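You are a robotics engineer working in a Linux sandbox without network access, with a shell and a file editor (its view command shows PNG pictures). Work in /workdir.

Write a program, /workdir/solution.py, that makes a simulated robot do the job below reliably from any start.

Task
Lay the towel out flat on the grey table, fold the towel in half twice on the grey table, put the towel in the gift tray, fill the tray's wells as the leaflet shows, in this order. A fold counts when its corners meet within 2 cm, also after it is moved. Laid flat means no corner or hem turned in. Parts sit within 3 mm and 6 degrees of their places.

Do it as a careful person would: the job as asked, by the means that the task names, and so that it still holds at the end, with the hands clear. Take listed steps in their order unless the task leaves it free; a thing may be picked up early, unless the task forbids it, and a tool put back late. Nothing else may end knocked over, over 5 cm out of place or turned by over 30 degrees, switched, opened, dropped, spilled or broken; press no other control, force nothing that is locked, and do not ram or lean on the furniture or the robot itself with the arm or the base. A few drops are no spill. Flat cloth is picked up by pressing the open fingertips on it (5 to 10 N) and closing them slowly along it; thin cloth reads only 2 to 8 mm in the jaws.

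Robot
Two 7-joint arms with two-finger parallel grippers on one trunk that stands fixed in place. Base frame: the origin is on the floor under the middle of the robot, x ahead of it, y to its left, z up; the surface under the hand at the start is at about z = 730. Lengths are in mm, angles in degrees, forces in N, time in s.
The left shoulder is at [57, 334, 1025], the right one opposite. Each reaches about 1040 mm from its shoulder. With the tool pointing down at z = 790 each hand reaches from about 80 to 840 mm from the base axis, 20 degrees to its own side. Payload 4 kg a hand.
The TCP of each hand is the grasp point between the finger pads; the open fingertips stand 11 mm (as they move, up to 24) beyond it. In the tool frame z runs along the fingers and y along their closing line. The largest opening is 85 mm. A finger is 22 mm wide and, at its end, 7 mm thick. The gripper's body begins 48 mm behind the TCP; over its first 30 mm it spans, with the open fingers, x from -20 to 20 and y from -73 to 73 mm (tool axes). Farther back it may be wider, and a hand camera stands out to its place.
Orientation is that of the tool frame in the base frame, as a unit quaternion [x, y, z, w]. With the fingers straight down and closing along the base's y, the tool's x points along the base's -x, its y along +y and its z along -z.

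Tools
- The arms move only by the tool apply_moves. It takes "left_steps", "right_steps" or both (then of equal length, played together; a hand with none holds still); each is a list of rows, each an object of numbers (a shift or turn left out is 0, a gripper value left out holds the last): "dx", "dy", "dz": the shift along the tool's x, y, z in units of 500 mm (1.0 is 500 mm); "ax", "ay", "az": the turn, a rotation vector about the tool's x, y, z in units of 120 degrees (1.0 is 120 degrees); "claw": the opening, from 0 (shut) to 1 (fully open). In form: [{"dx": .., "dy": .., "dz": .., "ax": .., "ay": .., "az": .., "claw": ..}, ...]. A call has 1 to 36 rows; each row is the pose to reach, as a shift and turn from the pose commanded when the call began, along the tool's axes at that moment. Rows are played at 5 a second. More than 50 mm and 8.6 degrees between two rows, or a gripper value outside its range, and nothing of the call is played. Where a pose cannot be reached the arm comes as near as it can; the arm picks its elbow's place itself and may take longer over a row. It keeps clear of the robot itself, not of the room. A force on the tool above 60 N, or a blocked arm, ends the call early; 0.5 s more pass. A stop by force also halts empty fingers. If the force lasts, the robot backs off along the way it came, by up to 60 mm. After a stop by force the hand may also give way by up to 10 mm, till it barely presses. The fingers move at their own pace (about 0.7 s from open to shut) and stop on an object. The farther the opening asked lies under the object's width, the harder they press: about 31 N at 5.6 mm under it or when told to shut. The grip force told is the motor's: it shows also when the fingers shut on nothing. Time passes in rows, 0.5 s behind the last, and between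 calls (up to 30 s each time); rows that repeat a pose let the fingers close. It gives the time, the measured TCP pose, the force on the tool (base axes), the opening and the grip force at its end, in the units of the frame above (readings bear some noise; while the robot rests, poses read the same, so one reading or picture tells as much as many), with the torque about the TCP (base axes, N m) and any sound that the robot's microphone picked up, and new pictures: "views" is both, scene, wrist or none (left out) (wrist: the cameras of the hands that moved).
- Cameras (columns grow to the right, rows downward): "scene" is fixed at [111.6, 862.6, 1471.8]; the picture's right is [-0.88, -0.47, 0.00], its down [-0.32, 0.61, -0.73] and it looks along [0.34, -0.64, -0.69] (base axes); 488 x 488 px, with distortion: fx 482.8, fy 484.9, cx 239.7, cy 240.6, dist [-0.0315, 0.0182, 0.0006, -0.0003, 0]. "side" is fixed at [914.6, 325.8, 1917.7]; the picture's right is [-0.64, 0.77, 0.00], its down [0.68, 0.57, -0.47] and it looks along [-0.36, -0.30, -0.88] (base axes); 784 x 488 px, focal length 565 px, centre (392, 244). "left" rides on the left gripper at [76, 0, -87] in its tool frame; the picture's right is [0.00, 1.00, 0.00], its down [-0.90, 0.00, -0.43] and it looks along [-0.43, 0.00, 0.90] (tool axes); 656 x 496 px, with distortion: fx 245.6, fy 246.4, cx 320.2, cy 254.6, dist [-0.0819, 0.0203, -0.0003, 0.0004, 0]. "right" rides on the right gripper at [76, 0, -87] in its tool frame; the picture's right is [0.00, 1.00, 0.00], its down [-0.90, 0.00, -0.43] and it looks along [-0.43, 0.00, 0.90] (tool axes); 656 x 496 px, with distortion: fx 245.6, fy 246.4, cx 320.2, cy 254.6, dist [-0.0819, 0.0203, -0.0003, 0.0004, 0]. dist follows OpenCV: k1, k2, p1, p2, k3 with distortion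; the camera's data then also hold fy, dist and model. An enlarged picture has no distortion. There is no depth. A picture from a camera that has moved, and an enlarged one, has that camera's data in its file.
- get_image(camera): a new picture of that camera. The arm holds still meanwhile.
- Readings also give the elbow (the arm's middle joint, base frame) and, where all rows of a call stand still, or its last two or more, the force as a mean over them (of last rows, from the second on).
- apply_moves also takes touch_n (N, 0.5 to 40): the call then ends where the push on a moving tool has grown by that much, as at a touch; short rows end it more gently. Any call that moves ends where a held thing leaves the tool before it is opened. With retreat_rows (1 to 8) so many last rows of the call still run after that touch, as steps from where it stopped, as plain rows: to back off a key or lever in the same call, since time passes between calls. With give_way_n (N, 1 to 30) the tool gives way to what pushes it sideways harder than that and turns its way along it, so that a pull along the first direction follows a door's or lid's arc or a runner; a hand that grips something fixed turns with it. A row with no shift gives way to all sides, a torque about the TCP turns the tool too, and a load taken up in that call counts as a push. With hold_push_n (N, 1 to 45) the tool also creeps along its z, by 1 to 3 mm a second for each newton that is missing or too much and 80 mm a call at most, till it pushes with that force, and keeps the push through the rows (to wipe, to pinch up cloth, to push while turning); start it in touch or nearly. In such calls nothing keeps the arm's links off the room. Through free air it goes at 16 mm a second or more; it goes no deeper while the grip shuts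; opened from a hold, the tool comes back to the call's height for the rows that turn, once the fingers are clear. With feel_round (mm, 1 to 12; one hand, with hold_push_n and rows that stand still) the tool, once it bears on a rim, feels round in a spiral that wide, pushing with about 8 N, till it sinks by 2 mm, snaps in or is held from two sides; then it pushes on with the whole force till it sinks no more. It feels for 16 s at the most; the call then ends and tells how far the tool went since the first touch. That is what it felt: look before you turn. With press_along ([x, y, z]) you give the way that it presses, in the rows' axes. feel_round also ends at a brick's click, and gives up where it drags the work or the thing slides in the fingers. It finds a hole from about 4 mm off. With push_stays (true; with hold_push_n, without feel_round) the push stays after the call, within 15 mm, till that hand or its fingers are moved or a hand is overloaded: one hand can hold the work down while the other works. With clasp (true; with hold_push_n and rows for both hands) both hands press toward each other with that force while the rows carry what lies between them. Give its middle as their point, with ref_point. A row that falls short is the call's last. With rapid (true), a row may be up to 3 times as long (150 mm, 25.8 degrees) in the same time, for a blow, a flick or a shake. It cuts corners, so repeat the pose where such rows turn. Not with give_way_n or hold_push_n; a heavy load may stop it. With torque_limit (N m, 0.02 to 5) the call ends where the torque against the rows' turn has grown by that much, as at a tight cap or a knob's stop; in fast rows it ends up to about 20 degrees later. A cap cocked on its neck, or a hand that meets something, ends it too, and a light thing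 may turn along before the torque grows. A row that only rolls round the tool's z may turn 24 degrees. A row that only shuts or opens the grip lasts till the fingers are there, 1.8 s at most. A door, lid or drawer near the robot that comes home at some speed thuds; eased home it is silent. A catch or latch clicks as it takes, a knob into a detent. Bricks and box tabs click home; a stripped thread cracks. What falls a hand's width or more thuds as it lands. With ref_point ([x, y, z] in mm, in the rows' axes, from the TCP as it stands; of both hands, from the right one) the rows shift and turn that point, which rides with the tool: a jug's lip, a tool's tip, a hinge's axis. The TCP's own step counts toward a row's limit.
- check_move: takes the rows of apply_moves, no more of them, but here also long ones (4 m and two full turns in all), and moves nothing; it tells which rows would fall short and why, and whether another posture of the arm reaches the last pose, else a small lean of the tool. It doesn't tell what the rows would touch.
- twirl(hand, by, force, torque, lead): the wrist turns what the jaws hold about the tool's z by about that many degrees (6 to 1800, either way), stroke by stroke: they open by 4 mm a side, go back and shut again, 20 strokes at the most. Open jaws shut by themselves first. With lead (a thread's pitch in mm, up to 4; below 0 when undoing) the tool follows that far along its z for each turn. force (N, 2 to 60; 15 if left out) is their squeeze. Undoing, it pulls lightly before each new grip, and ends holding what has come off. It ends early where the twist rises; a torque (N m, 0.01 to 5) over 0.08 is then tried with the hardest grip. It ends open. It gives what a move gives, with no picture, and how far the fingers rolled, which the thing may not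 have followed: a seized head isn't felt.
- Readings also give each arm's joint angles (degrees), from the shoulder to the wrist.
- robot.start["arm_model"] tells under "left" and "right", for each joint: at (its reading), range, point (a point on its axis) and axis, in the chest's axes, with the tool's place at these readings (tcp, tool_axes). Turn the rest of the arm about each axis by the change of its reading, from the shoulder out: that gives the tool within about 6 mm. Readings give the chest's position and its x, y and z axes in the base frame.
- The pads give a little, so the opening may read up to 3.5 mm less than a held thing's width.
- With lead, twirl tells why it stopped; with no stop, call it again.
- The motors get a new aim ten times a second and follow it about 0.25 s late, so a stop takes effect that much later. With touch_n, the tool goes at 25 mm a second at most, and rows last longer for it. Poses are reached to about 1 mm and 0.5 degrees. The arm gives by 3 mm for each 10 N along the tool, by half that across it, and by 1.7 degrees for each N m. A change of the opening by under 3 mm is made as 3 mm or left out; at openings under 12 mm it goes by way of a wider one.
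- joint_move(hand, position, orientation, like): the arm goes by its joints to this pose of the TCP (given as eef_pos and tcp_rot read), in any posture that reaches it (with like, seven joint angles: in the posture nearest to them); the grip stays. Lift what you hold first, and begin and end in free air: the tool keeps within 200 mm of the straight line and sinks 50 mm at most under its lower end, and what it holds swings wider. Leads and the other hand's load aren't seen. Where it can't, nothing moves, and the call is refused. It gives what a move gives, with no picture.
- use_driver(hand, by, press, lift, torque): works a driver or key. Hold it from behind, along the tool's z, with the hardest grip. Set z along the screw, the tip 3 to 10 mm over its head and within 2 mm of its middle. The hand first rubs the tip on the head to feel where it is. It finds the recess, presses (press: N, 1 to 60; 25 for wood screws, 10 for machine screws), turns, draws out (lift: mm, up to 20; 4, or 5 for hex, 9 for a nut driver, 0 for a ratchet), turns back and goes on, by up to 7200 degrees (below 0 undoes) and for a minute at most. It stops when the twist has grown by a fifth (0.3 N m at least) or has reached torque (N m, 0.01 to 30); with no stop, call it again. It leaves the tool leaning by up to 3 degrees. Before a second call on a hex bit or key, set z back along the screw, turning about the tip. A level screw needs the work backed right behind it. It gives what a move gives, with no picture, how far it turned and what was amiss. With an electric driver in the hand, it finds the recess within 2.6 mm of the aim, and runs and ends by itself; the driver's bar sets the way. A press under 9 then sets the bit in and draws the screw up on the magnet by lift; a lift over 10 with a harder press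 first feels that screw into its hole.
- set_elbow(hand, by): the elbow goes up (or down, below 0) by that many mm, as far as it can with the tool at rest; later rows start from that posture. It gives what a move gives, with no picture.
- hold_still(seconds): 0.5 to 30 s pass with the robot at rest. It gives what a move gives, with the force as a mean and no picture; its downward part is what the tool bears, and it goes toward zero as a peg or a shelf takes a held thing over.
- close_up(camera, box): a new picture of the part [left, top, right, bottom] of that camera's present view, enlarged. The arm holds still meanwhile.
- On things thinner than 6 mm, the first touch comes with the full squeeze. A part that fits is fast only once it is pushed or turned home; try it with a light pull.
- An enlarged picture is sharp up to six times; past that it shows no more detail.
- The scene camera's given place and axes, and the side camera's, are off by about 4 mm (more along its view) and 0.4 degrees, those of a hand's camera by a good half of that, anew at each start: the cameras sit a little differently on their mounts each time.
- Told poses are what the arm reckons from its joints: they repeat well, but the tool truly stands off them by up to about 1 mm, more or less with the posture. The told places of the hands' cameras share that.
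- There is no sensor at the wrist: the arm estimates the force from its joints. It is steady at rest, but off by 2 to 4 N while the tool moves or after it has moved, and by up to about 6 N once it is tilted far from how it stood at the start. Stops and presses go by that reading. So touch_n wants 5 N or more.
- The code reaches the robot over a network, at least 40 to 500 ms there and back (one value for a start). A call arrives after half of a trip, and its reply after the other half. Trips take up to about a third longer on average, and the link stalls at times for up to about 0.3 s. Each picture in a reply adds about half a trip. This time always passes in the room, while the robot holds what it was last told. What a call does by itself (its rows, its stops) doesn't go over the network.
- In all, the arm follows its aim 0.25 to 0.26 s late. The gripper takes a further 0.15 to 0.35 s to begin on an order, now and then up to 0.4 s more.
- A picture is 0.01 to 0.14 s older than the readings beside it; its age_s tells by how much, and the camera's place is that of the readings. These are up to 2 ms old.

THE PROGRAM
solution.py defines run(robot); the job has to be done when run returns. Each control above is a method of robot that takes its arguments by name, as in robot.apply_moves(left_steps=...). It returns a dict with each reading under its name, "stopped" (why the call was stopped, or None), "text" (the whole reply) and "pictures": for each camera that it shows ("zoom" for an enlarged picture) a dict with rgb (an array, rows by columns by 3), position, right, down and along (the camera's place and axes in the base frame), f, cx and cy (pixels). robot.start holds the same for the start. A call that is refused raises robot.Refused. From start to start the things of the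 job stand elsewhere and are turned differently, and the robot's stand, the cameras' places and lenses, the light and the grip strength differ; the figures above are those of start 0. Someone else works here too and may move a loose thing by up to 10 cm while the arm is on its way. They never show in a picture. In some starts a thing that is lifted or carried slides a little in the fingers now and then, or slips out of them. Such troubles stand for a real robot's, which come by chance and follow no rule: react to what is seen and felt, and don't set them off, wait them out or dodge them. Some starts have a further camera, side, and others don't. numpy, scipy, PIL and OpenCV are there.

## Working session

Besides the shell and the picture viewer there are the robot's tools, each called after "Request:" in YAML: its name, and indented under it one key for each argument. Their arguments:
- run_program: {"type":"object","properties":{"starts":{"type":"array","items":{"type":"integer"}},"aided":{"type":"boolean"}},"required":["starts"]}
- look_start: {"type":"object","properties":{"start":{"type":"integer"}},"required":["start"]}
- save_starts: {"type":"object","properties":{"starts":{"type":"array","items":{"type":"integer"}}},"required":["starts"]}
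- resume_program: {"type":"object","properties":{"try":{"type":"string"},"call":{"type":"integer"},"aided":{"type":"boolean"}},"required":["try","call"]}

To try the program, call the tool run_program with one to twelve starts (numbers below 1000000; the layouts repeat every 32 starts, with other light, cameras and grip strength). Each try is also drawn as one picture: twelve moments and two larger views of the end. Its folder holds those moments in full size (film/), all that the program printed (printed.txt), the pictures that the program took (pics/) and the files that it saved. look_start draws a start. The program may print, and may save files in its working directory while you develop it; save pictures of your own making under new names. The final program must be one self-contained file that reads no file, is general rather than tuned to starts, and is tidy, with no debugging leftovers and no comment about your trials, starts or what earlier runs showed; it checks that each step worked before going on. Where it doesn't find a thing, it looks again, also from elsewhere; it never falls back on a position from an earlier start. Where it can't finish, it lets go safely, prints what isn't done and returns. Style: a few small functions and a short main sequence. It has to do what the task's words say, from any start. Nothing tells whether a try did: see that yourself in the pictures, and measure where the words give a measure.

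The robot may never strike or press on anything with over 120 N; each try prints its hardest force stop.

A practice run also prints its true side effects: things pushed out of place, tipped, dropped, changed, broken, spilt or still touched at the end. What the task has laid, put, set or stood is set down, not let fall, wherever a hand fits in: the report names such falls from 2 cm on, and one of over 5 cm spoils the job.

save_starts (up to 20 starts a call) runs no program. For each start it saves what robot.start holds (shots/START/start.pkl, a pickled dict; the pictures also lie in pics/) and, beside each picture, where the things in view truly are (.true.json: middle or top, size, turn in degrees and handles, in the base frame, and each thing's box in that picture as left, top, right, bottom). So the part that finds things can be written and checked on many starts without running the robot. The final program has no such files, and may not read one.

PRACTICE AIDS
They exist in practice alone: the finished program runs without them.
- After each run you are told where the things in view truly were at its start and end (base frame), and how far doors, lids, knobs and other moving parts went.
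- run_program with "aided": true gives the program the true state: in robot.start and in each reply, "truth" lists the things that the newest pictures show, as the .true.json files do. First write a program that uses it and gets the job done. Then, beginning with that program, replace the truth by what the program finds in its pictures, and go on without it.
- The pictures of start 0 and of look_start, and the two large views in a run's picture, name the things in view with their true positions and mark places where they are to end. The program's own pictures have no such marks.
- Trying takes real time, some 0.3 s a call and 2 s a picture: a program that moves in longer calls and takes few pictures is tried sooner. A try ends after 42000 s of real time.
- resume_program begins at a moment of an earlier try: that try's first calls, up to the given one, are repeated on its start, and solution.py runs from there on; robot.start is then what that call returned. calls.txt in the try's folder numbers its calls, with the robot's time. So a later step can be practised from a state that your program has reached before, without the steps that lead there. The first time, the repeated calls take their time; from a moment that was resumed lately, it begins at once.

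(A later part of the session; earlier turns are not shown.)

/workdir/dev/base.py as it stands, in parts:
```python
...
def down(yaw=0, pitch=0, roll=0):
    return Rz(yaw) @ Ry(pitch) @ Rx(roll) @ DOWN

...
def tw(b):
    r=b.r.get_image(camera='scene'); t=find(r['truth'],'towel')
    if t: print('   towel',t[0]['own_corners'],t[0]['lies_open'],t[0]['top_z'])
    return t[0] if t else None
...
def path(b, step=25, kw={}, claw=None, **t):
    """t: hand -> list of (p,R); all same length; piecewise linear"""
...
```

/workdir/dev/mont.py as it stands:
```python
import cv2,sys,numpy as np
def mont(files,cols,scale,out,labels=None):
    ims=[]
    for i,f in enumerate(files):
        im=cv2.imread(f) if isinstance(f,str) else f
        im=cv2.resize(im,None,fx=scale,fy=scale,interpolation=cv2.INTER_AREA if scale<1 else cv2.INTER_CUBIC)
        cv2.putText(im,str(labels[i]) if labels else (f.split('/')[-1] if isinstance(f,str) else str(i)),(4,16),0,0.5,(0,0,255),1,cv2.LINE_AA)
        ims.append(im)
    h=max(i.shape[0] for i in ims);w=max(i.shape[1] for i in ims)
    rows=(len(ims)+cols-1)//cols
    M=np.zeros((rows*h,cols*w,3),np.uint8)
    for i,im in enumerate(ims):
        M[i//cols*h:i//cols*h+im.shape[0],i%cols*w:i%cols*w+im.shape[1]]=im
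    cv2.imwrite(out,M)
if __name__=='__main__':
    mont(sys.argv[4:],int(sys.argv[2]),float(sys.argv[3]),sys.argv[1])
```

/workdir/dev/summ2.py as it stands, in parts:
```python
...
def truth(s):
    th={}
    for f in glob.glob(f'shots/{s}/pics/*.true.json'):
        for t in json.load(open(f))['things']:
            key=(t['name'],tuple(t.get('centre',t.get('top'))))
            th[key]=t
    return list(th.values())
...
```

View /workdir/dev/m.png

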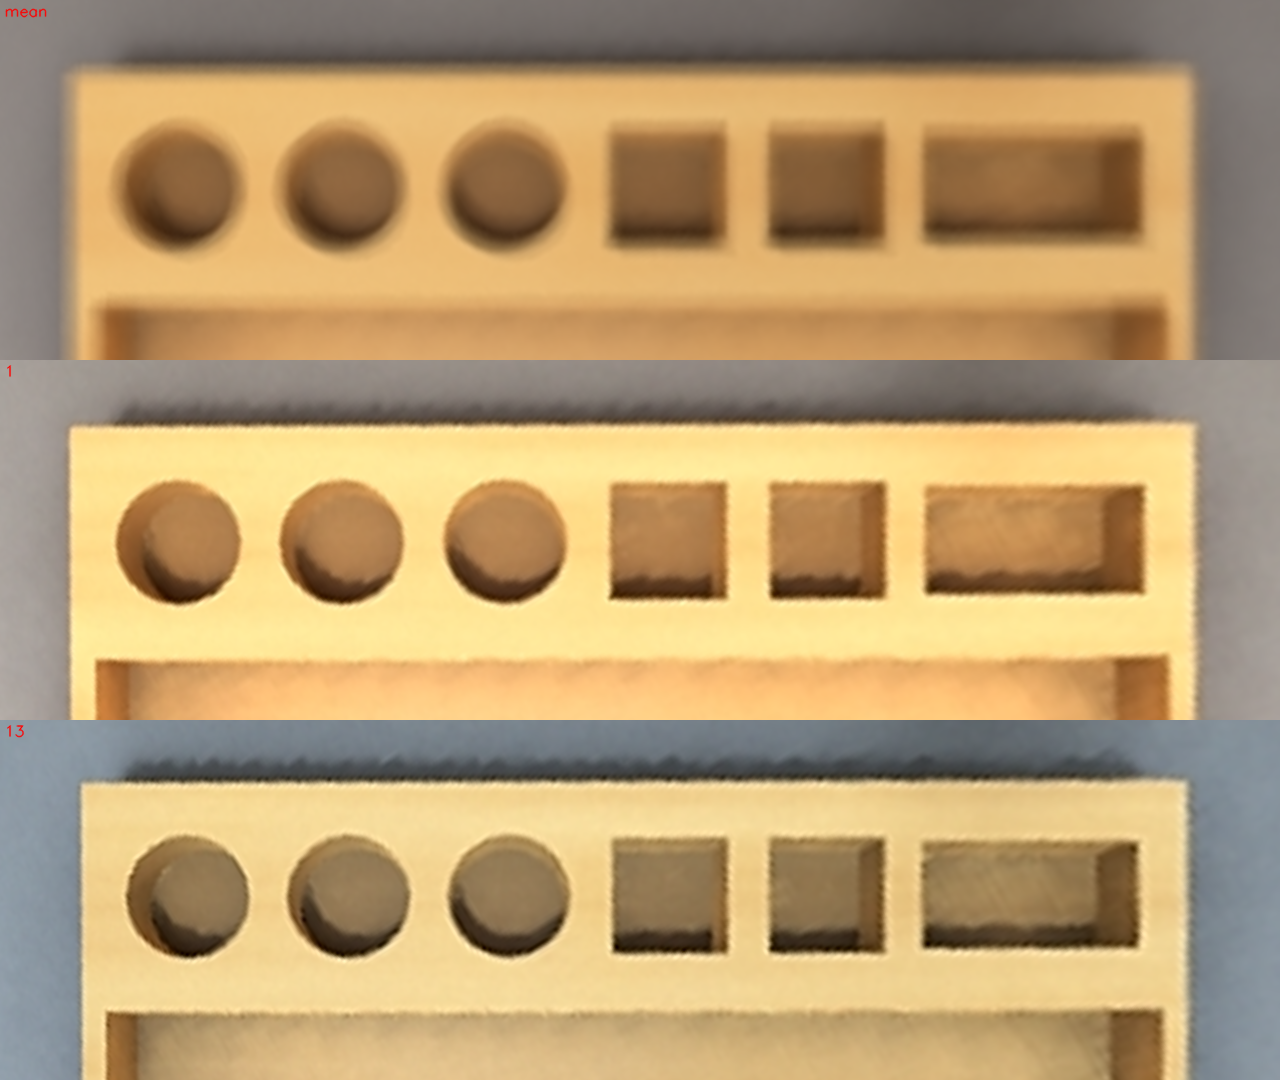

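```bash
cd /workdir; PYTHONPATH=dev python3 - <<'E'
import numpy as np,json,glob,cv2
from summ2 import truth
from mont import mont
ims=[];o=[]
for s in range(32):
    T=truth(s)
    g=lambda n:[t for t in T if t['name']==n]
    tab=np.array(g('grey table')[0]['top'][:2]); lf=g('gift tray leaflet')[0]
    P=[t for t in T if any(k in t['name'] for k in('spool','cedar','soap'))]
    C=np.array([t['centre'][:2] for t in P])
    a=np.radians(lf['yaw']); R=np.array([[np.cos(a),-np.sin(a)],[np.sin(a),np.cos(a)]])
    q=(C-lf['centre'][:2])@R; d=np.linalg.norm(np.maximum(abs(q)-np.array(lf['size'][:2])/2,0),axis=1)
    D=np.linalg.norm(C[:,None]-C,axis=2)+1e3*np.eye(len(C))
    r=np.linalg.norm(C-[57,334],axis=1)
    o.append('%d (%d,%d) r%d-%d L%d m%d w%d'%(s,*tab,r.min(),r.max(),d.min(),D.min(),int(((C[:,1]-tab[1]<320)&(C[:,0]-tab[0]<90)).sum())))
    im=np.full((250,300,3),255,np.uint8); f=lambda p:(int(150-(p[1]-tab[1])*.28),int(120-(p[0]-tab[0])*.28))
    cv2.rectangle(im,f(tab+[320,505]),f(tab-[320,505]),(0,0,0))
    cv2.rectangle(im,f(tab+[1,-187]),f(tab+[-281,-473]),(0,128,255))
    cv2.polylines(im,[np.array([f(lf['centre'][:2]+R@(np.array(lf['size'][:2])/2*k)) for k in([1,1],[1,-1],[-1,-1],[-1,1])])],True,(0,0,255))
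    for c in C: cv2.circle(im,f(c),4,(255,0,0),-1)
    for sh in([57,334],[57,-334]): cv2.circle(im,f(np.array(sh)),int(730*.28),(0,180,0)); cv2.circle(im,f(np.array(sh)),3,(0,180,0),-1)
    ims.append(im)
mont(ims,8,.66,'dev/m.png',list(range(32))); print('; '.join(o))
E
```

```text
Traceback (most recent call last):
  File "<stdin>", line 1, in <module>
ModuleNotFoundError: No module named 'cv2'
```

View /workdir/dev/m.png

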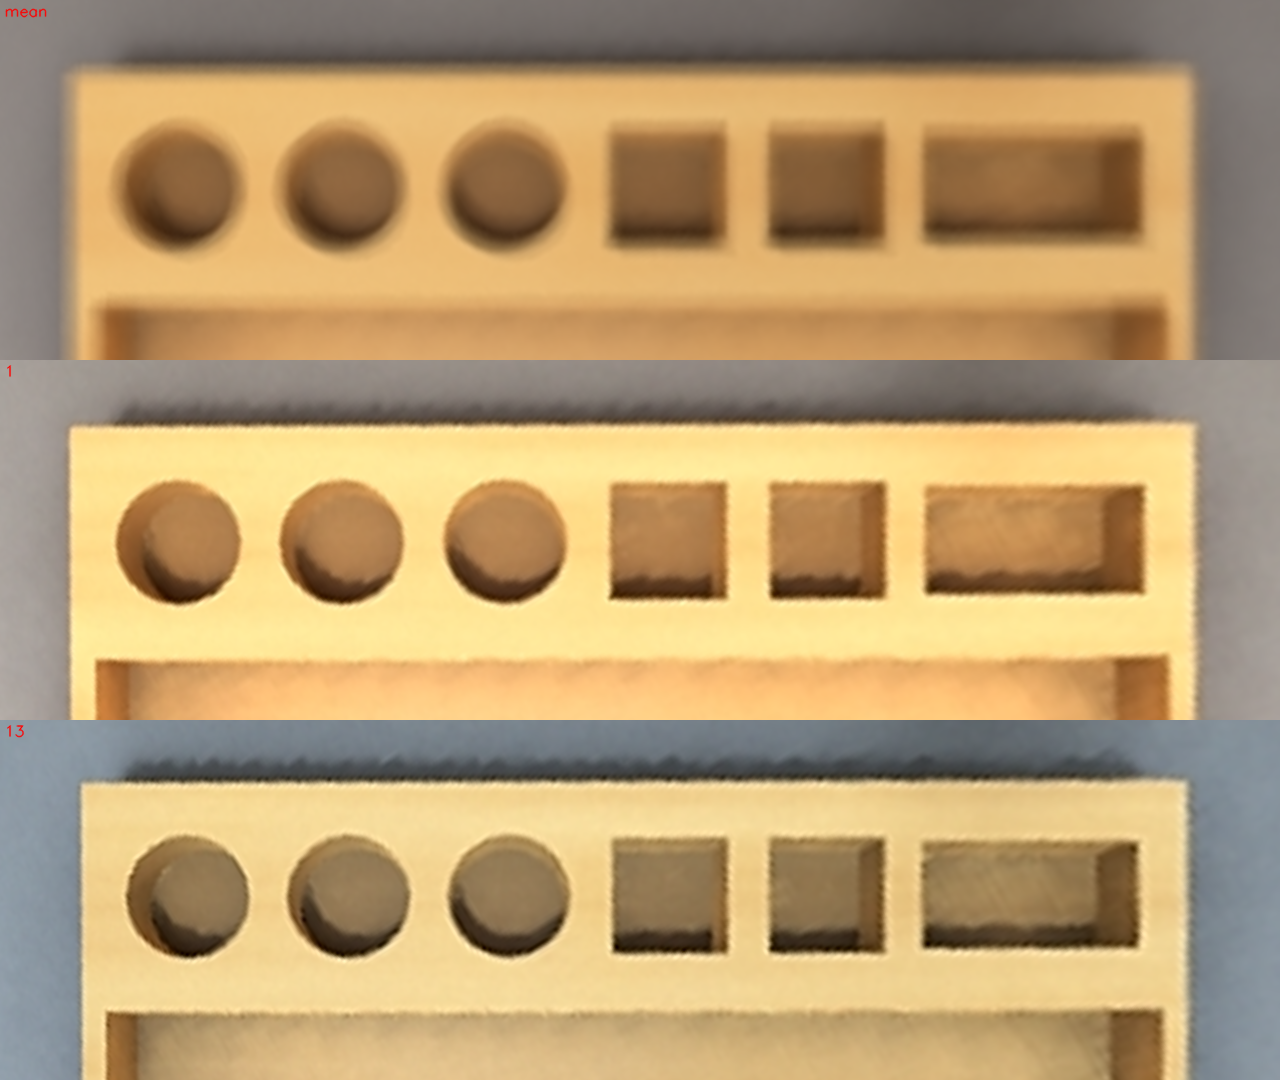

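```bash
cd /workdir; rm -f dev/m.png; python3 - <<'E'
import sys; sys.path.append('dev')
import numpy as np,json,glob,cv2
from summ2 import truth
from mont import mont
ims=[];o=[]
for s in range(32):
    T=truth(s)
    g=lambda n:[t for t in T if t['name']==n]
    tab=np.array(g('grey table')[0]['top'][:2]); lf=g('gift tray leaflet')[0]
    P=[t for t in T if any(k in t['name'] for k in('spool','cedar','soap'))]
    C=np.array([t['centre'][:2] for t in P])
    a=np.radians(lf['yaw']); R=np.array([[np.cos(a),-np.sin(a)],[np.sin(a),np.cos(a)]])
    q=(C-lf['centre'][:2])@R; d=np.linalg.norm(np.maximum(abs(q)-np.array(lf['size'][:2])/2,0),axis=1)
    D=np.linalg.norm(C[:,None]-C,axis=2)+1e3*np.eye(len(C))
    r=np.linalg.norm(C-[57,334],axis=1)
    o.append('%d (%d,%d) r%d-%d L%d m%d w%d'%(s,*tab,r.min(),r.max(),d.min(),D.min(),int(((C[:,1]-tab[1]<320)&(C[:,0]-tab[0]<90)).sum())))
    im=np.full((250,300,3),255,np.uint8); f=lambda p:(int(150-(p[1]-tab[1])*.28),int(120-(p[0]-tab[0])*.28))
    cv2.rectangle(im,f(tab+[320,505]),f(tab-[320,505]),(0,0,0))
    cv2.rectangle(im,f(tab+[1,-187]),f(tab+[-281,-473]),(0,128,255))
    cv2.polylines(im,[np.array([f(lf['centre'][:2]+R@(np.array(lf['size'][:2])/2*k)) for k in([1,1],[1,-1],[-1,-1],[-1,1])])],True,(0,0,255))
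    for c in C: cv2.circle(im,f(c),4,(255,0,0),-1)
    for sh in([57,334],[57,-334]): cv2.circle(im,f(np.array(sh)),int(730*.28),(0,180,0)); cv2.circle(im,f(np.array(sh)),3,(0,180,0),-1)
    ims.append(im)
mont(ims,8,.66,'dev/m.png',list(range(32))); print('; '.join(o))
E
```

```text
Traceback (most recent call last):
  File "<stdin>", line 9, in <module>
IndexError: list index out of range
```

View /workdir/dev/m.png

```text
The path /workdir/dev/m.png does not exist. Please provide a valid path.
```

```bash
cd /workdir; rm -f dev/m.png; python3 - <<'E'
import sys; sys.path.append('dev')
import numpy as np,json,glob,cv2
from summ2 import truth
from mont import mont
ims=[];o=[]
for s in range(32):
    T=truth(s)
    g=lambda n:[t for t in T if t['name']==n]
    tab=np.array(g('grey table')[0]['top'][:2]); lf=g('gift tray leaflet')
    if not lf: print('no leaflet',s,[t['name'] for t in T if 'leaf' in t['name']]); lf=[dict(centre=[0,-900,0],yaw=0,size=[1,1,1])]
    lf=lf[0]
    P=[t for t in T if any(k in t['name'] for k in('spool','cedar','soap'))]
    C=np.array([t['centre'][:2] for t in P])
    a=np.radians(lf['yaw']); R=np.array([[np.cos(a),-np.sin(a)],[np.sin(a),np.cos(a)]])
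    q=(C-lf['centre'][:2])@R; d=np.linalg.norm(np.maximum(abs(q)-np.array(lf['size'][:2])/2,0),axis=1)
    D=np.linalg.norm(C[:,None]-C,axis=2)+1e3*np.eye(len(C))
    r=np.linalg.norm(C-[57,334],axis=1)
    o.append('%d (%d,%d) r%d-%d L%d m%d w%d'%(s,*tab,r.min(),r.max(),d.min(),D.min(),int(((C[:,1]-tab[1]<320)&(C[:,0]-tab[0]<90)).sum())))
    im=np.full((250,300,3),255,np.uint8); f=lambda p:(int(150-(p[1]-tab[1])*.28),int(120-(p[0]-tab[0])*.28))
    cv2.rectangle(im,f(tab+[320,505]),f(tab-[320,505]),(0,0,0))
    cv2.rectangle(im,f(tab+[1,-187]),f(tab+[-281,-473]),(0,128,255))
    cv2.polylines(im,[np.array([f(lf['centre'][:2]+R@(np.array(lf['size'][:2])/2*k)) for k in([1,1],[1,-1],[-1,-1],[-1,1])])],True,(0,0,255))
    for c in C: cv2.circle(im,f(c),4,(255,0,0),-1)
    for sh in([57,334],[57,-334]): cv2.circle(im,f(np.array(sh)),int(730*.28),(0,180,0)); cv2.circle(im,f(np.array(sh)),3,(0,180,0),-1)
    ims.append(im)
mont(ims,8,.66,'dev/m.png',list(range(32))); print('; '.join(o))
E
```

```text
no leaflet 2 []
no leaflet 4 []
no leaflet 13 []
0 (615,55) r319-615 L229 m65 w2; 1 (615,-45) r293-670 L116 m87 w1; 2 (665,205) r456-682 L1494 m66 w2; 3 (715,55) r378-733 L308 m76 w3; 4 (615,5) r287-586 L1283 m94 w2; 5 (615,55) r308-560 L321 m72 w1; 6 (565,-45) r243-696 L161 m56 w0; 7 (565,5) r269-526 L264 m60 w3; 8 (565,-95) r334-607 L167 m79 w3; 9 (515,-95) r209-551 L365 m66 w2; 10 (615,-45) r398-617 L232 m73 w2; 11 (565,305) r317-722 L162 m69 w3; 12 (515,-145) r289-689 L147 m77 w2; 13 (615,255) r344-636 L1492 m64 w3; 14 (615,-45) r286-671 L134 m89 w2; 15 (565,-145) r308-610 L205 m75 w3; 16 (615,-45) r282-653 L365 m65 w4; 17 (565,-295) r324-608 L296 m83 w3; 18 (515,-145) r243-537 L300 m72 w4; 19 (715,55) r436-760 L269 m73 w2; 20 (565,5) r254-620 L166 m64 w2; 21 (515,-45) r293-551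 L307 m65 w3; 22 (615,55) r292-573 L263 m67 w4; 23 (565,-195) r324-678 L225 m86 w2; 24 (615,-45) r338-613 L181 m73 w3; 25 (615,-45) r328-635 L297 m68 w3; 26 (565,5) r251-543 L186 m77 w3; 27 (615,-45) r299-771 L345 m98 w2; 28 (615,55) r264-673 L225 m74 w4; 29 (615,55) r320-594 L326 m53 w3; 30 (515,-95) r230-584 L307 m77 w2; 31 (615,-45) r358-675 L237 m75 w0
```

View /workdir/dev/m.png

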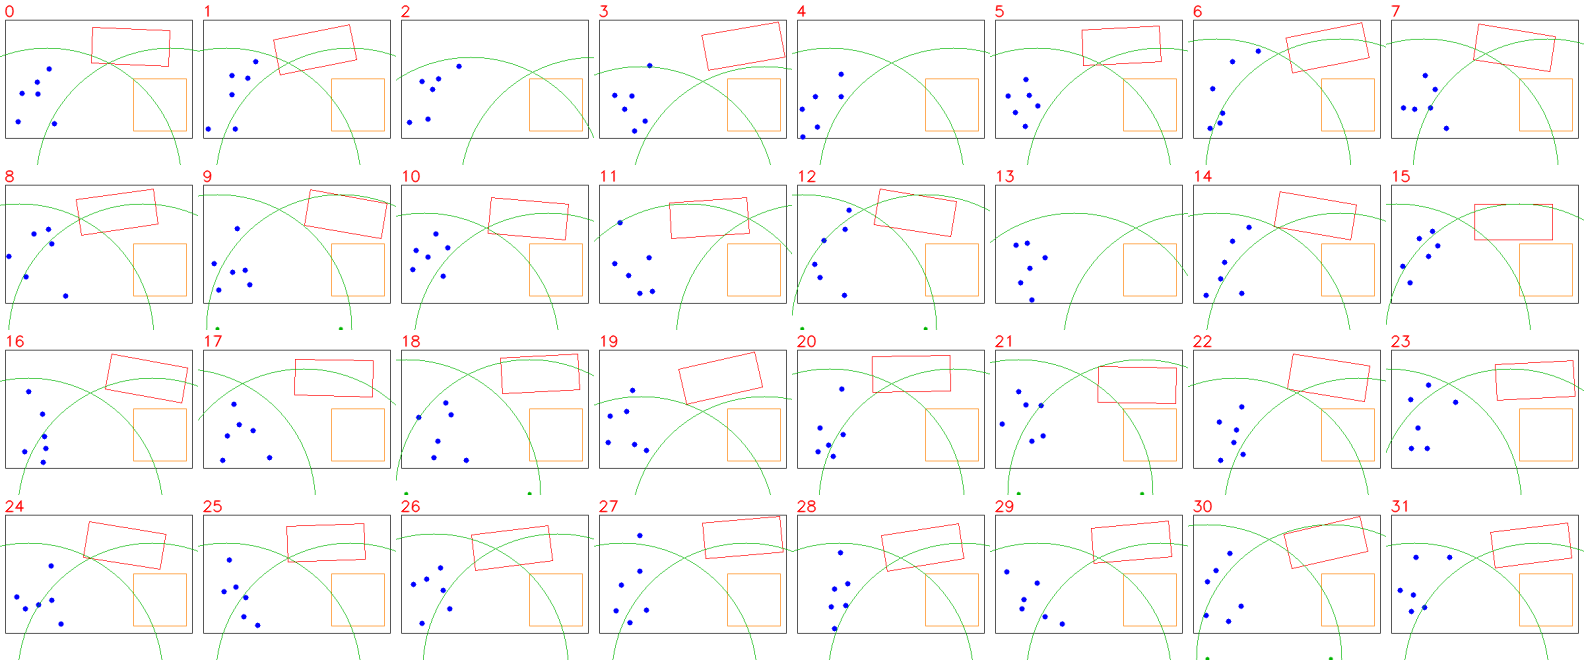

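```bash
cd /workdir; python3 - <<'E'
import pickle,numpy as np
st=pickle.load(open('shots/0/start.pkl','rb'))
m=st['arm_model']['left']; print(m.keys())
for k,v in m.items():
    if isinstance(v,list) and isinstance(v[0],dict):
        for j in v: print(j)
    else: print(k,v)
print([k for k in st if k not in('pictures','arm_model')])
J=[]
for s in range(32):
    st=pickle.load(open(f'shots/{s}/start.pkl','rb')); J.append([*st['left_eef_pos'],*st['right_eef_pos'],*st['left_tcp_rot'],*st['chest position']])
J=np.array(J); print(J.min(0).round(2),J.max(0).round(2))
E
ls runs/016_start1 runs/016_start1/pics; cat runs/016_start1/calls.txt | cut -c1-200
```

```text
dict_keys(['at', 'range', 'point', 'axis', 'slides', 'tcp', 'tool_axes'])
at [-34.09, 25.71, -65.04, 82.6, 23.23, 86.01, 149.67]
range [[-175.0, 175.0], [-126.0, 126.0], [-175.0, 175.0], [2.0, 145.0], [-175.0, 175.0], [-117.0, 117.0], [-175.0, 175.0]]
point [[60.0, 330.0, -128.4], [57.0, 334.5, 0.0], [129.0, 390.9, 189.6], [201.8, 436.9, 381.6], [378.7, 327.1, 370.5], [470.0, 273.8, 363.5], [470.5, 273.4, 196.1]]
axis [[0.0, 0.0, -1.0], [-0.5605, 0.8281, 0.0], [0.3593, 0.2432, 0.901], [0.44, 0.8073, -0.3933], [0.8624, -0.5019, -0.0655], [0.503, 0.8643, 0.0003], [0.0036, -0.0018, -1.0]]
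slides [False, False, False, False, False, False, False]
tcp [471.0, 273.1, 54.0]
tool_axes [[-1.0, -0.0022, -0.0036], [-0.0022, 1.0, -0.0018], [0.0036, -0.0018, -1.0]]
['stopped', 'text', 'clock', 'left_eef_pos', 'left_tcp_rot', 'left_contact_force', 'left_moment', 'left_width', 'left_gripper_force', 'left_joint angles', 'left_elbow', 'right_eef_pos', 'right_tcp_rot', 'right_contact_force', 'right_moment', 'right_width', 'right_gripper_force', 'right_joint angles', 'right_elbow', 'chest position', 'chest axes']
[ 3.7380e+02 -2.9800e+01  9.8360e+02  3.7230e+02 -4.8000e+02  9.8100e+02
 -0.0000e+00  1.0000e+00 -0.0000e+00 -0.0000e+00 -2.0000e-01 -2.0000e-01
  1.0246e+03] [5.5620e+02 5.8770e+02 1.0839e+03 5.3530e+02 5.7200e+01 1.0851e+03
 0.0000e+00 1.0000e+00 0.0000e+00 0.0000e+00 1.0000e-01 2.0000e-01
 1.0250e+03]
runs/016_start1:
calls.txt
film
film.png
parts.pkl
parts.png
pics
printed.txt
sl.pkl
sl.png
solution.py
sr.pkl
sr.png
tw.pkl
tw.png
wells.pkl
wells.png

runs/016_start1/pics:
000_left.json
000_left.png
000_right.json
000_right.png
000_scene.json
000_scene.png
000_side.json
000_side.png
002_left.json
002_left.png
003_right.json
003_right.png
006_zoom.json
006_zoom.png
008_left.json
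008_left.png
009_right.json
009_right.png
1 1.4 s apply_moves
2 1.7 s get_image
3 2.0 s get_image
4 5.2 s apply_moves
5 5.4 s close_up
6 9.1 s apply_moves
7 9.3 s get_image
8 9.7 s get_image
```

```bash
mkdir -p /workdir/src; cd /workdir/src; cat > a_core.py <<'E'
"""Lays the towel out, folds it twice, puts it in the gift tray and fills the tray's wells.

Lengths are in mm and angles in degrees, in the base frame. A pose is the array
[x, y, z, yaw, lean along x, lean along y] of a hand whose fingers point down.
"""
import itertools

import cv2
import numpy as np
from scipy import ndimage, optimize
from scipy.spatial.transform import Rotation

BOTH = ("left", "right")
SIDE = {"left": 1, "right": -1}
SHOULDER = {"left": np.array([57, 334, 1025]), "right": np.array([57, -334, 1025])}
WRIST = 310                  # from the wrist's middle to the TCP
REACH = (265, 722)           # from the shoulder to the wrist's middle
TIP = 24.5                   # nearly shut fingertips stand this far beyond the TCP
TABLE = 730
X, Y = np.array([1., 0.]), np.array([0., 1.])


class Failed(Exception):
    """A step did not work out."""


# ---------------------------------------------------------------- geometry

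def unit(v):
    return np.asarray(v, float) / max(np.linalg.norm(v), 1e-9)


def length(v):
    return np.linalg.norm(v, axis=-1)


def heading(angle):
    return np.array([np.cos(np.radians(angle)), np.sin(np.radians(angle))])


def bearing(v):
    return np.degrees(np.arctan2(v[1], v[0]))


def across(v):
    return np.array([-v[1], v[0]])


def nearest(angle, to, period=360):
    """The angle, less whole periods, that is nearest to another."""
    return to + (angle - to + period / 2) % period - period / 2


def pose(xy, z, yaw=0., lean=(0., 0.)):
    return np.array([xy[0], xy[1], z, yaw, lean[0], lean[1]], float)


def shifted(p, xy=(0, 0), z=0):
    return p + pose(xy, z)


def leaning(lean):
    return Rotation.from_rotvec([lean[1], -lean[0], 0], degrees=True)


def axes(p):
    """The tool's x, y and z at a pose, as columns."""
    turn = leaning(p[4:]) * Rotation.from_euler("z", p[3], degrees=True)
    return turn.as_matrix() @ np.diag([-1., 1., -1.])


def in_reach(hand, p, way=None):
    """The pose, leaning no more than the arm needs to get there (along a given way, or radially)."""
    way = unit(p[:2] - SHOULDER[hand][:2]) if way is None else way
    for angle in sorted(range(-44, 45, 2), key=abs):
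        q = p + pose((0, 0), 0, 0, way * angle)
        if REACH[0] < length(q[:3] - WRIST * axes(q)[:, 2] - SHOULDER[hand]) < REACH[1]:
            return q
    return p


# ---------------------------------------------------------------- pictures

def project(cam, points):
    """Pixels of points in a picture."""
    v = np.asarray(points, float) - cam["position"]
    depth = np.maximum(v @ cam["along"], 1)
    x, y = v @ cam["right"] / depth, v @ cam["down"] / depth
    k1, k2 = cam.get("dist", (0, 0))[:2]
    r2 = x * x + y * y
    gain = 1 + k1 * r2 + k2 * r2 * r2
    return np.stack([cam["cx"] + cam["f"] * gain * x, cam["cy"] + cam.get("fy", cam["f"]) * gain * y], -1)


class Plan:
    """A picture as seen from straight above on a level plane; columns run along x, rows along y."""

    def __init__(self, cam, low, high, z, scale=1.):
        self.cam, self.low, self.z, self.scale = cam, np.asarray(low, float), z, scale
        x, y = np.meshgrid(*(np.arange(a, b, 1 / scale) for a, b in zip(low, high)))
        self.xy = np.dstack([x, y])
        pixel = project(cam, np.dstack([x, y, np.full_like(x, z)])).astype(np.float32)
        self.rgb = cv2.remap(cam["rgb"], pixel, None, cv2.INTER_LINEAR, borderMode=cv2.BORDER_REPLICATE)
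        self.seen = ((pixel >= 0) & (pixel < cam["rgb"].shape[1::-1])).all(-1)

    def places(self, pixels):
        return self.low + np.reshape(pixels, (-1, 2)) / self.scale

    def at(self, image, xy):
        """Values of an image of this plan at places."""
        pixel = (np.asarray(xy) - self.low) * self.scale
        return ndimage.map_coordinates(image.astype(np.float32), [pixel[..., 1], pixel[..., 0]], order=1)


def tints(rgb, grey=None):
    """Log brightness, and the log of red and blue over green, all against the table's grey."""
    r, g, b = np.moveaxis(np.log(cv2.GaussianBlur(rgb.astype(np.float32), (0, 0), .8) + 6), -1, 0)
    maps = np.array([g, r - g, b - g])
    if grey is None:
        grey = (abs(maps[1]) < .3) & (abs(maps[2]) < .3) & (g > np.log(50))
    return maps - np.median(maps[:, grey], axis=1)[:, None, None]


def disc(radius):
    return cv2.getStructuringElement(cv2.MORPH_ELLIPSE, (2 * int(radius) + 1,) * 2)


def morph(image, operation, radius):
    if image.dtype == bool:
        return cv2.morphologyEx(image.astype(np.uint8), operation, disc(radius)) > 0
    return cv2.morphologyEx(image, operation, disc(radius))


def blobs(mask, least=1):
    """The connected patches of a mask, largest first."""
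    count, labels, stats, _ = cv2.connectedComponentsWithStats(mask.astype(np.uint8))
    order = sorted(range(1, count), key=lambda i: -stats[i, cv2.CC_STAT_AREA])
    return [labels == i for i in order[:12] if stats[i, cv2.CC_STAT_AREA] >= least]


def outline(mask):
    found, _ = cv2.findContours(mask.astype(np.uint8), cv2.RETR_EXTERNAL, cv2.CHAIN_APPROX_NONE)
    return max(found, key=cv2.contourArea)[:, 0]


# ---------------------------------------------------------------- the robot

class Hands:
    """Moves the two hands through poses and takes pictures with their cameras."""

    def __init__(self, robot):
        self.robot, self.now = robot, robot.start
        self.aim = {hand: self.measured(hand, 0) for hand in BOTH}
        self.lens = {}

    def measured(self, hand, near_yaw):
        turn = Rotation.from_quat(self.now[hand + "_tcp_rot"])
        z = turn.apply([0, 0, 1])
        lean = unit(z[:2]) * np.degrees(np.arccos(np.clip(-z[2], -1, 1)))
        yaw = bearing((leaning(lean).inv() * turn).apply([-1, 0, 0]))
        return np.array([*self.now[hand + "_eef_pos"], nearest(yaw, near_yaw), *lean])

    def width(self, hand):
        return self.now[hand + "_width"]

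    def force(self, hand):
        return np.array(self.now[hand + "_contact_force"])

    def move(self, ways, step=45, claw=None, wait=0, **options):
        """Leads hands through their lists of poses in step; returns why they stopped early, or None."""
        ways = {hand: np.vstack([self.aim[hand], way]) for hand, way in ways.items()}
        rows = {hand: [] for hand in ways}
        for k in range(1, len(next(iter(ways.values())))):
            legs = [way[k] - way[k - 1] for way in ways.values()]
            count = max(max(length(d[:3]) / step, length(d[3:]) / 8) for d in legs)
            for hand, way in ways.items():
                rows[hand] += list(np.linspace(way[k - 1], way[k], max(1, int(np.ceil(count))) + 1)[1:])
        rows = {hand: part + part[-1:] * wait for hand, part in rows.items()}
        for first in range(0, len(next(iter(rows.values()))), 36):
            stopped = self.play({hand: part[first:first + 36] for hand, part in rows.items()}, claw, options)
            if stopped:
                return stopped

    def play(self, rows, claw, options):
        steps = {hand + "_steps": [self.row(hand, p, claw) for p in part] for hand, part in rows.items()}
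        self.now = self.robot.apply_moves(**steps, **options)
        for hand, part in rows.items():
            reached = self.measured(hand, part[-1][3])
            astray = self.now["stopped"] or "hold_push_n" in options or length(reached[:3] - part[-1][:3]) > 12
            self.aim[hand] = reached if astray else part[-1]
        return self.now["stopped"]

    def row(self, hand, p, claw):
        frame = axes(self.aim[hand])
        shift = frame.T @ (p[:3] - self.aim[hand][:3]) / 500
        turn = Rotation.from_matrix(frame.T @ axes(p)).as_rotvec(degrees=True) / 120
        row = dict(zip(("dx", "dy", "dz", "ax", "ay", "az"), map(float, [*shift, *turn])))
        return row if claw is None else {**row, "claw": min(1., claw / 85)}

    def grip(self, which, claw):
        self.move({hand: self.aim[hand] for hand in which}, claw=claw, wait=2)

    def shift(self, which, xy=(0, 0), z=0, **options):
        return self.move({hand: shifted(self.aim[hand], xy, z) for hand in which}, **options)

    def travel(self, goals, height=TABLE + 130, claw=None):
        """Up to a safe height, over to the goals and down to them."""
        ways = {}
        for hand, goal in goals.items():
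            start = self.aim[hand]
            ways[hand] = [in_reach(hand, shifted(start, z=max(0, height - start[2]))),
                          in_reach(hand, shifted(goal, z=max(0, height - goal[2]))), goal]
        return self.move(ways, claw=claw)

    def picture(self, hand):
        cam = self.robot.get_image(camera=hand)["pictures"][hand]
        self.lens[hand] = cam, self.measured(hand, 0)
        return cam

    def zoom(self, hand, low, high, z):
        """An enlarged picture of a level rectangle."""
        if hand not in self.lens:
            self.picture(hand)
        cam, then = self.lens[hand]
        here = self.measured(hand, 0)
        corners = np.array([[x, y, z] for x in (low[0], high[0]) for y in (low[1], high[1])])
        pixels = project(cam, (corners - here[:3]) @ axes(here) @ axes(then).T + then[:3])
        size = np.array(cam["rgb"].shape[1::-1])
        half = size * min(.5, max(np.ptp(pixels, axis=0) / size) / 2)
        middle = np.clip((pixels.min(0) + pixels.max(0)) / 2, half, size - half)
        box = [int(v) for v in (*(middle - half), *(middle + half))]
        return self.robot.close_up(camera=hand, box=box)["pictures"]["zoom"]

E
cat > /workdir/dev/t1.py <<'E'
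import pickle,glob,sys
exec(open('../src/a_core.py').read())
from mont import mont
def towel_mask(plan):
    bright, red, blue = tints(plan.rgb)
    teal = morph((red < -.35) & (blue > -.25) & plan.seen, cv2.MORPH_OPEN, 1)
    patches = blobs(morph(teal, cv2.MORPH_CLOSE, 11), 1500)
    body = patches[0]
    near = morph(body, cv2.MORPH_DILATE, 40)
    white = (morph(bright, cv2.MORPH_TOPHAT, 16) > .13) & near & (blue > -.4)
    mask = morph(morph(body & teal | white, cv2.MORPH_CLOSE, 3), cv2.MORPH_OPEN, 2)
    return ndimage.binary_fill_holes(blobs(mask)[0])
ims=[]
F=sorted(glob.glob('../runs/016*/tw.pkl'))+sorted(glob.glob('../runs/00[89]*/*.pkl'))[:3]+sorted(glob.glob('../runs/01[345]*/*.pkl'))[:9]
for f in F:
    d=pickle.load(open(f,'rb')); t=[t for t in d['truth'] if t['name']=='towel']
    if not t: continue
    c=np.array(t[0]['centre'][:2])
    p=Plan(d['pic'],c-[190,250],c+[190,250],733)
    try: m=towel_mask(p)
    except Exception as e: print(f,e); continue
    im=p.rgb[...,::-1].copy(); cv2.polylines(im,[outline(m)],True,(0,0,255))
    for q in t[0]['own_corners']: cv2.circle(im,tuple(int(v) for v in q[:2]-p.low),4,(255,0,255),-1)
    ims.append(im.transpose(1,0,2).copy())
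mont(ims,5,.62,'m.png')
E
cd /workdir/dev; rm -f m.png; python3 t1.py
```

```text
(no output)
```

View /workdir/dev/m.png

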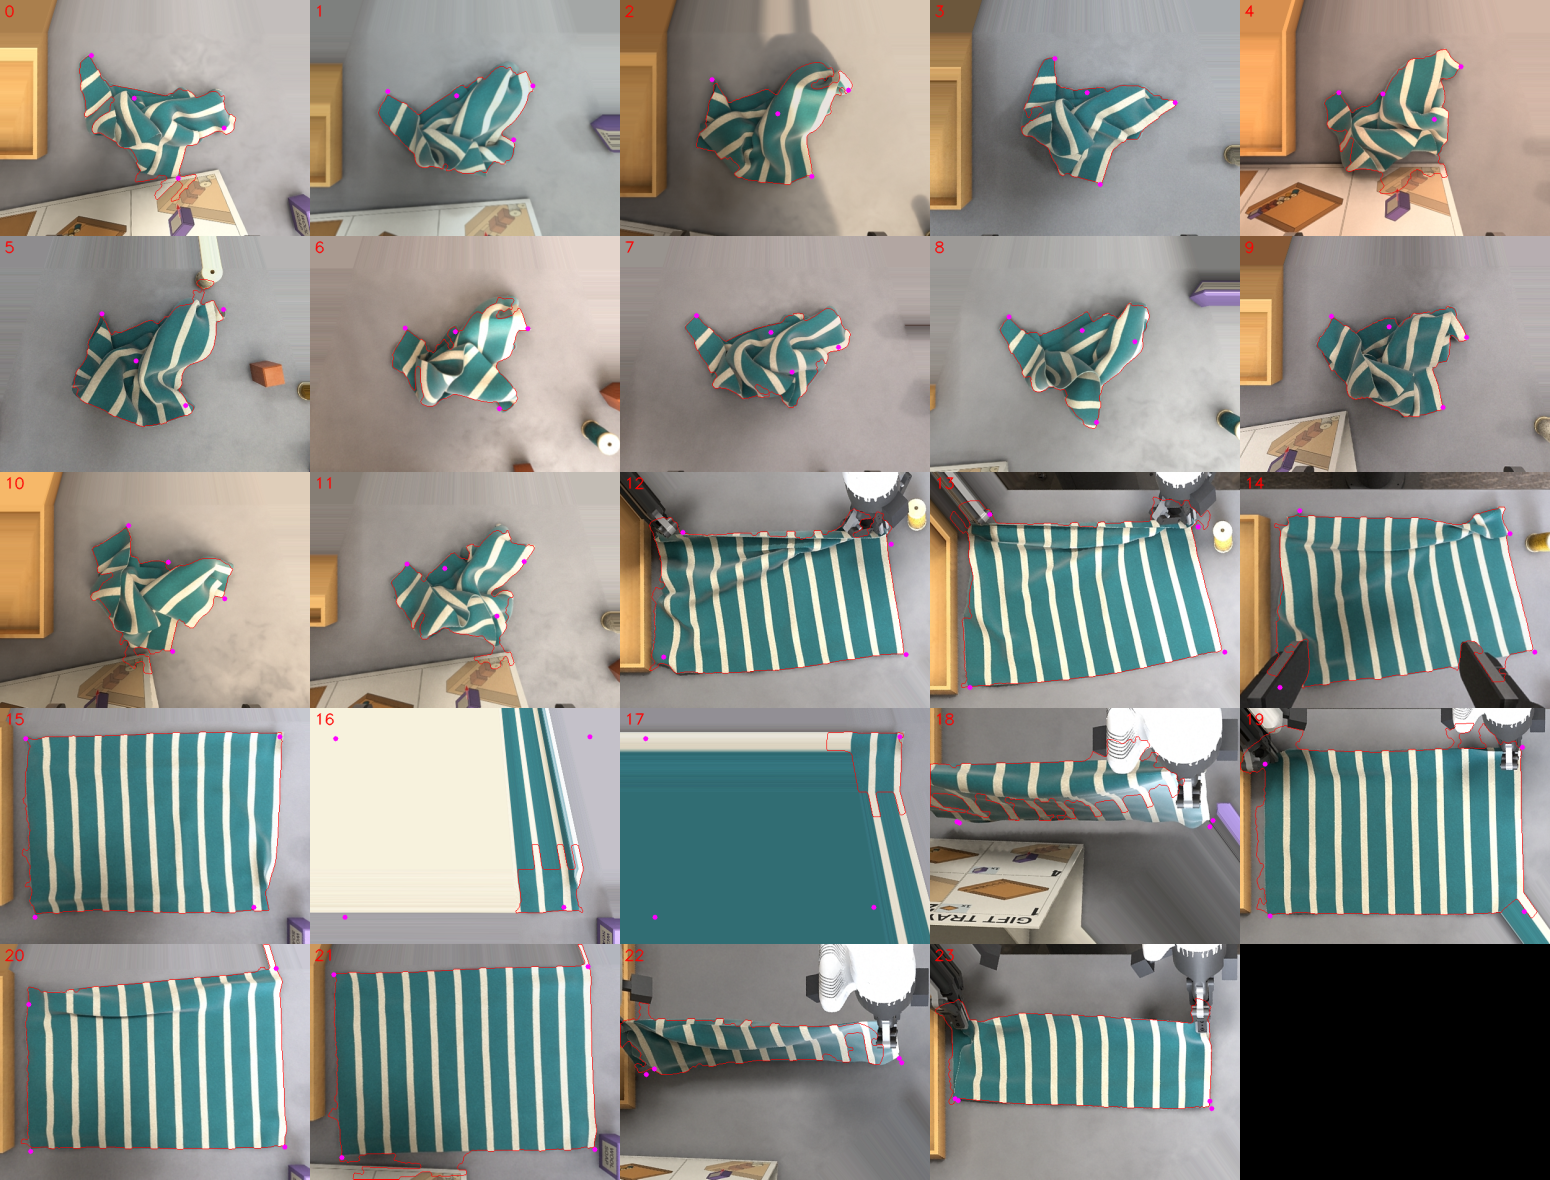

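```bash
cd /workdir/src; cat > b_site.py <<'E'
# ---------------------------------------------------------------- the table and the tray

TRAY = np.array([282, 286])
RIM, TRAY_FLOOR = TABLE + 30, TABLE + 5
BED = np.array([0, 26])      # middle of the towel's compartment, from the tray's middle


class Site:
    """Where the tray and the free part of the table are."""

    def __init__(self, hands):
        self.hands = hands
        self.find_tray()
        self.right, self.far = self.tray[1] + TRAY[1] / 2, self.tray[0] + TRAY[0] / 2 + 15
        hands.move({"left": in_reach("left", pose((self.tray[0], self.right + 450), TABLE + 400))})
        plan = Plan(hands.picture("left"), (self.far - 450, self.right + 30), (self.far, self.right + 850), TABLE, .5)
        self.near = first_edge(plan, 0, -1, self.far - 300, slice(0, 250))
        self.left = first_edge(plan, 1, 1, self.right + 550, slice(100, None))
        self.middle = np.array([(self.near + self.far) / 2, self.right + 235])

    def find_tray(self):
        for x, y in ((430, -280), (530, -100), (430, -480)):
            self.hands.travel({"right": in_reach("right", pose((x, y), TABLE + 420)),
                               "left": pose((400, y + 600), TABLE + 350)}, TABLE + 300, claw=85)
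            found = tray_in(self.hands.picture("right"))
            if found is not None:
                self.tray = found
                return
        raise Failed("the gift tray was not found")

    def in_tray(self, xy):
        """A place given from the tray's middle along its sides."""
        return self.tray[:2] + xy[0] * heading(self.tray[2]) + xy[1] * heading(self.tray[2] + 90)


def tray_in(cam):
    """Middle and turn of the tray: a wooden square of its size."""
    plan = Plan(cam, (120, -950), (850, 300), RIM, .5)
    _, red, blue = tints(plan.rgb)
    wood = morph((red > .06) & (red - blue > .42) & plan.seen, cv2.MORPH_CLOSE, 2)
    for patch in blobs(morph(ndimage.binary_fill_holes(wood), cv2.MORPH_OPEN, 6), 12000):
        middle, size, turn = cv2.minAreaRect(outline(patch))
        if np.all(abs(np.array(size) / plan.scale - TRAY.mean() - 10) < 25):
            return np.array([*plan.places(middle)[0], nearest(turn, 0, 90)])


def first_edge(plan, axis, way, start, band):
    """Where the table ends: the first long straight edge met when going from a start along an axis."""
    maps = tints(plan.rgb)
    steps = np.gradient(maps[:, band] if axis == 0 else maps[:, :, band], axis=2 - axis)
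    strength = abs(np.median(steps, axis=1 + axis)).sum(0)
    places = plan.xy[0, :, 0] if axis == 0 else plan.xy[:, 0, 1]
    strength[(places - start) * way < 0] = 0
    peaks = (strength > .35 * strength.max()) & (strength == ndimage.maximum_filter1d(strength, 7))
    return way * min(way * places[peaks])

E
cat > /workdir/dev/t2.py <<'E'
import pickle,glob,sys
exec(open('../src/a_core.py').read()+open('../src/b_site.py').read())
for s in [1,2,3,6,8,11,12,13,15,17,23,27]:
    d=pickle.load(open(f'../runs/016_start{s}/sr.pkl','rb')); tab=np.array([t for t in d['truth'] if t['name']=='grey table'][0]['top'][:2])
    t=tray_in(d['pic'])
    if t is None: print(s,'none'); continue
    right,far=t[1]+143,t[0]+156
    c=pickle.load(open(f'../runs/016_start{s}/sl.pkl','rb'))['pic']
    plan = Plan(c, (far - 450, right + 30), (far, right + 850), TABLE, .5)
    print(s,(t[:2]-tab-[-140,-330]).round(),t[2].round(1),'near',round(first_edge(plan,0,-1,far-300,slice(0,250))-tab[0]+320),'left',round(first_edge(plan,1,1,right+550,slice(100,None))-tab[1]-505))
E
cd /workdir/dev; python3 t2.py
```

```text
1 [-3. -6.] 0.0 near -13 left 10
2 [  51. -609.] 0.0 near 39 left -713
3 [-5. -4.] 0.0 near -9 left 8
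6 [-1. -6.] 0.0 near -11 left 10
8 [-3. -4.] 0.0 near -9 left 12
11 none
12 [-1.  4.] 0.0 near -9 left 8
13 [ 0. -9.] 0.0 near -10 left 13
15 [-1.  2.] 0.0 near -9 left 4
17 [-1.  2.] 0.0 near -11 left 12
23 [-3.  3.] 0.0 near -13 left 7
27 [-1.  0.] 0.0 near -9 left 10
```

```bash
cd /workdir/dev; rm -f m.png; cat > t3.py <<'E'
import pickle,glob,sys
exec(open('../src/a_core.py').read()+open('../src/b_site.py').read())
from mont import mont
ims=[]
for s in [2,11,13,6]:
    cam=pickle.load(open(f'../runs/016_start{s}/sr.pkl','rb'))['pic']
    plan = Plan(cam, (120, -950), (850, 300), RIM, .5)
    _, red, blue = tints(plan.rgb)
    wood=(red > .06) & (red - blue > .42) & plan.seen
    ims+=[plan.rgb[...,::-1].transpose(1,0,2).copy(),np.dstack([wood*255,np.clip((red-blue)*200,0,255),np.clip(red*400,0,255)]).astype(np.uint8).transpose(1,0,2).copy()]
mont(ims,4,.6,'m.png')
E
python3 t3.py
```

```text
(no output)
```

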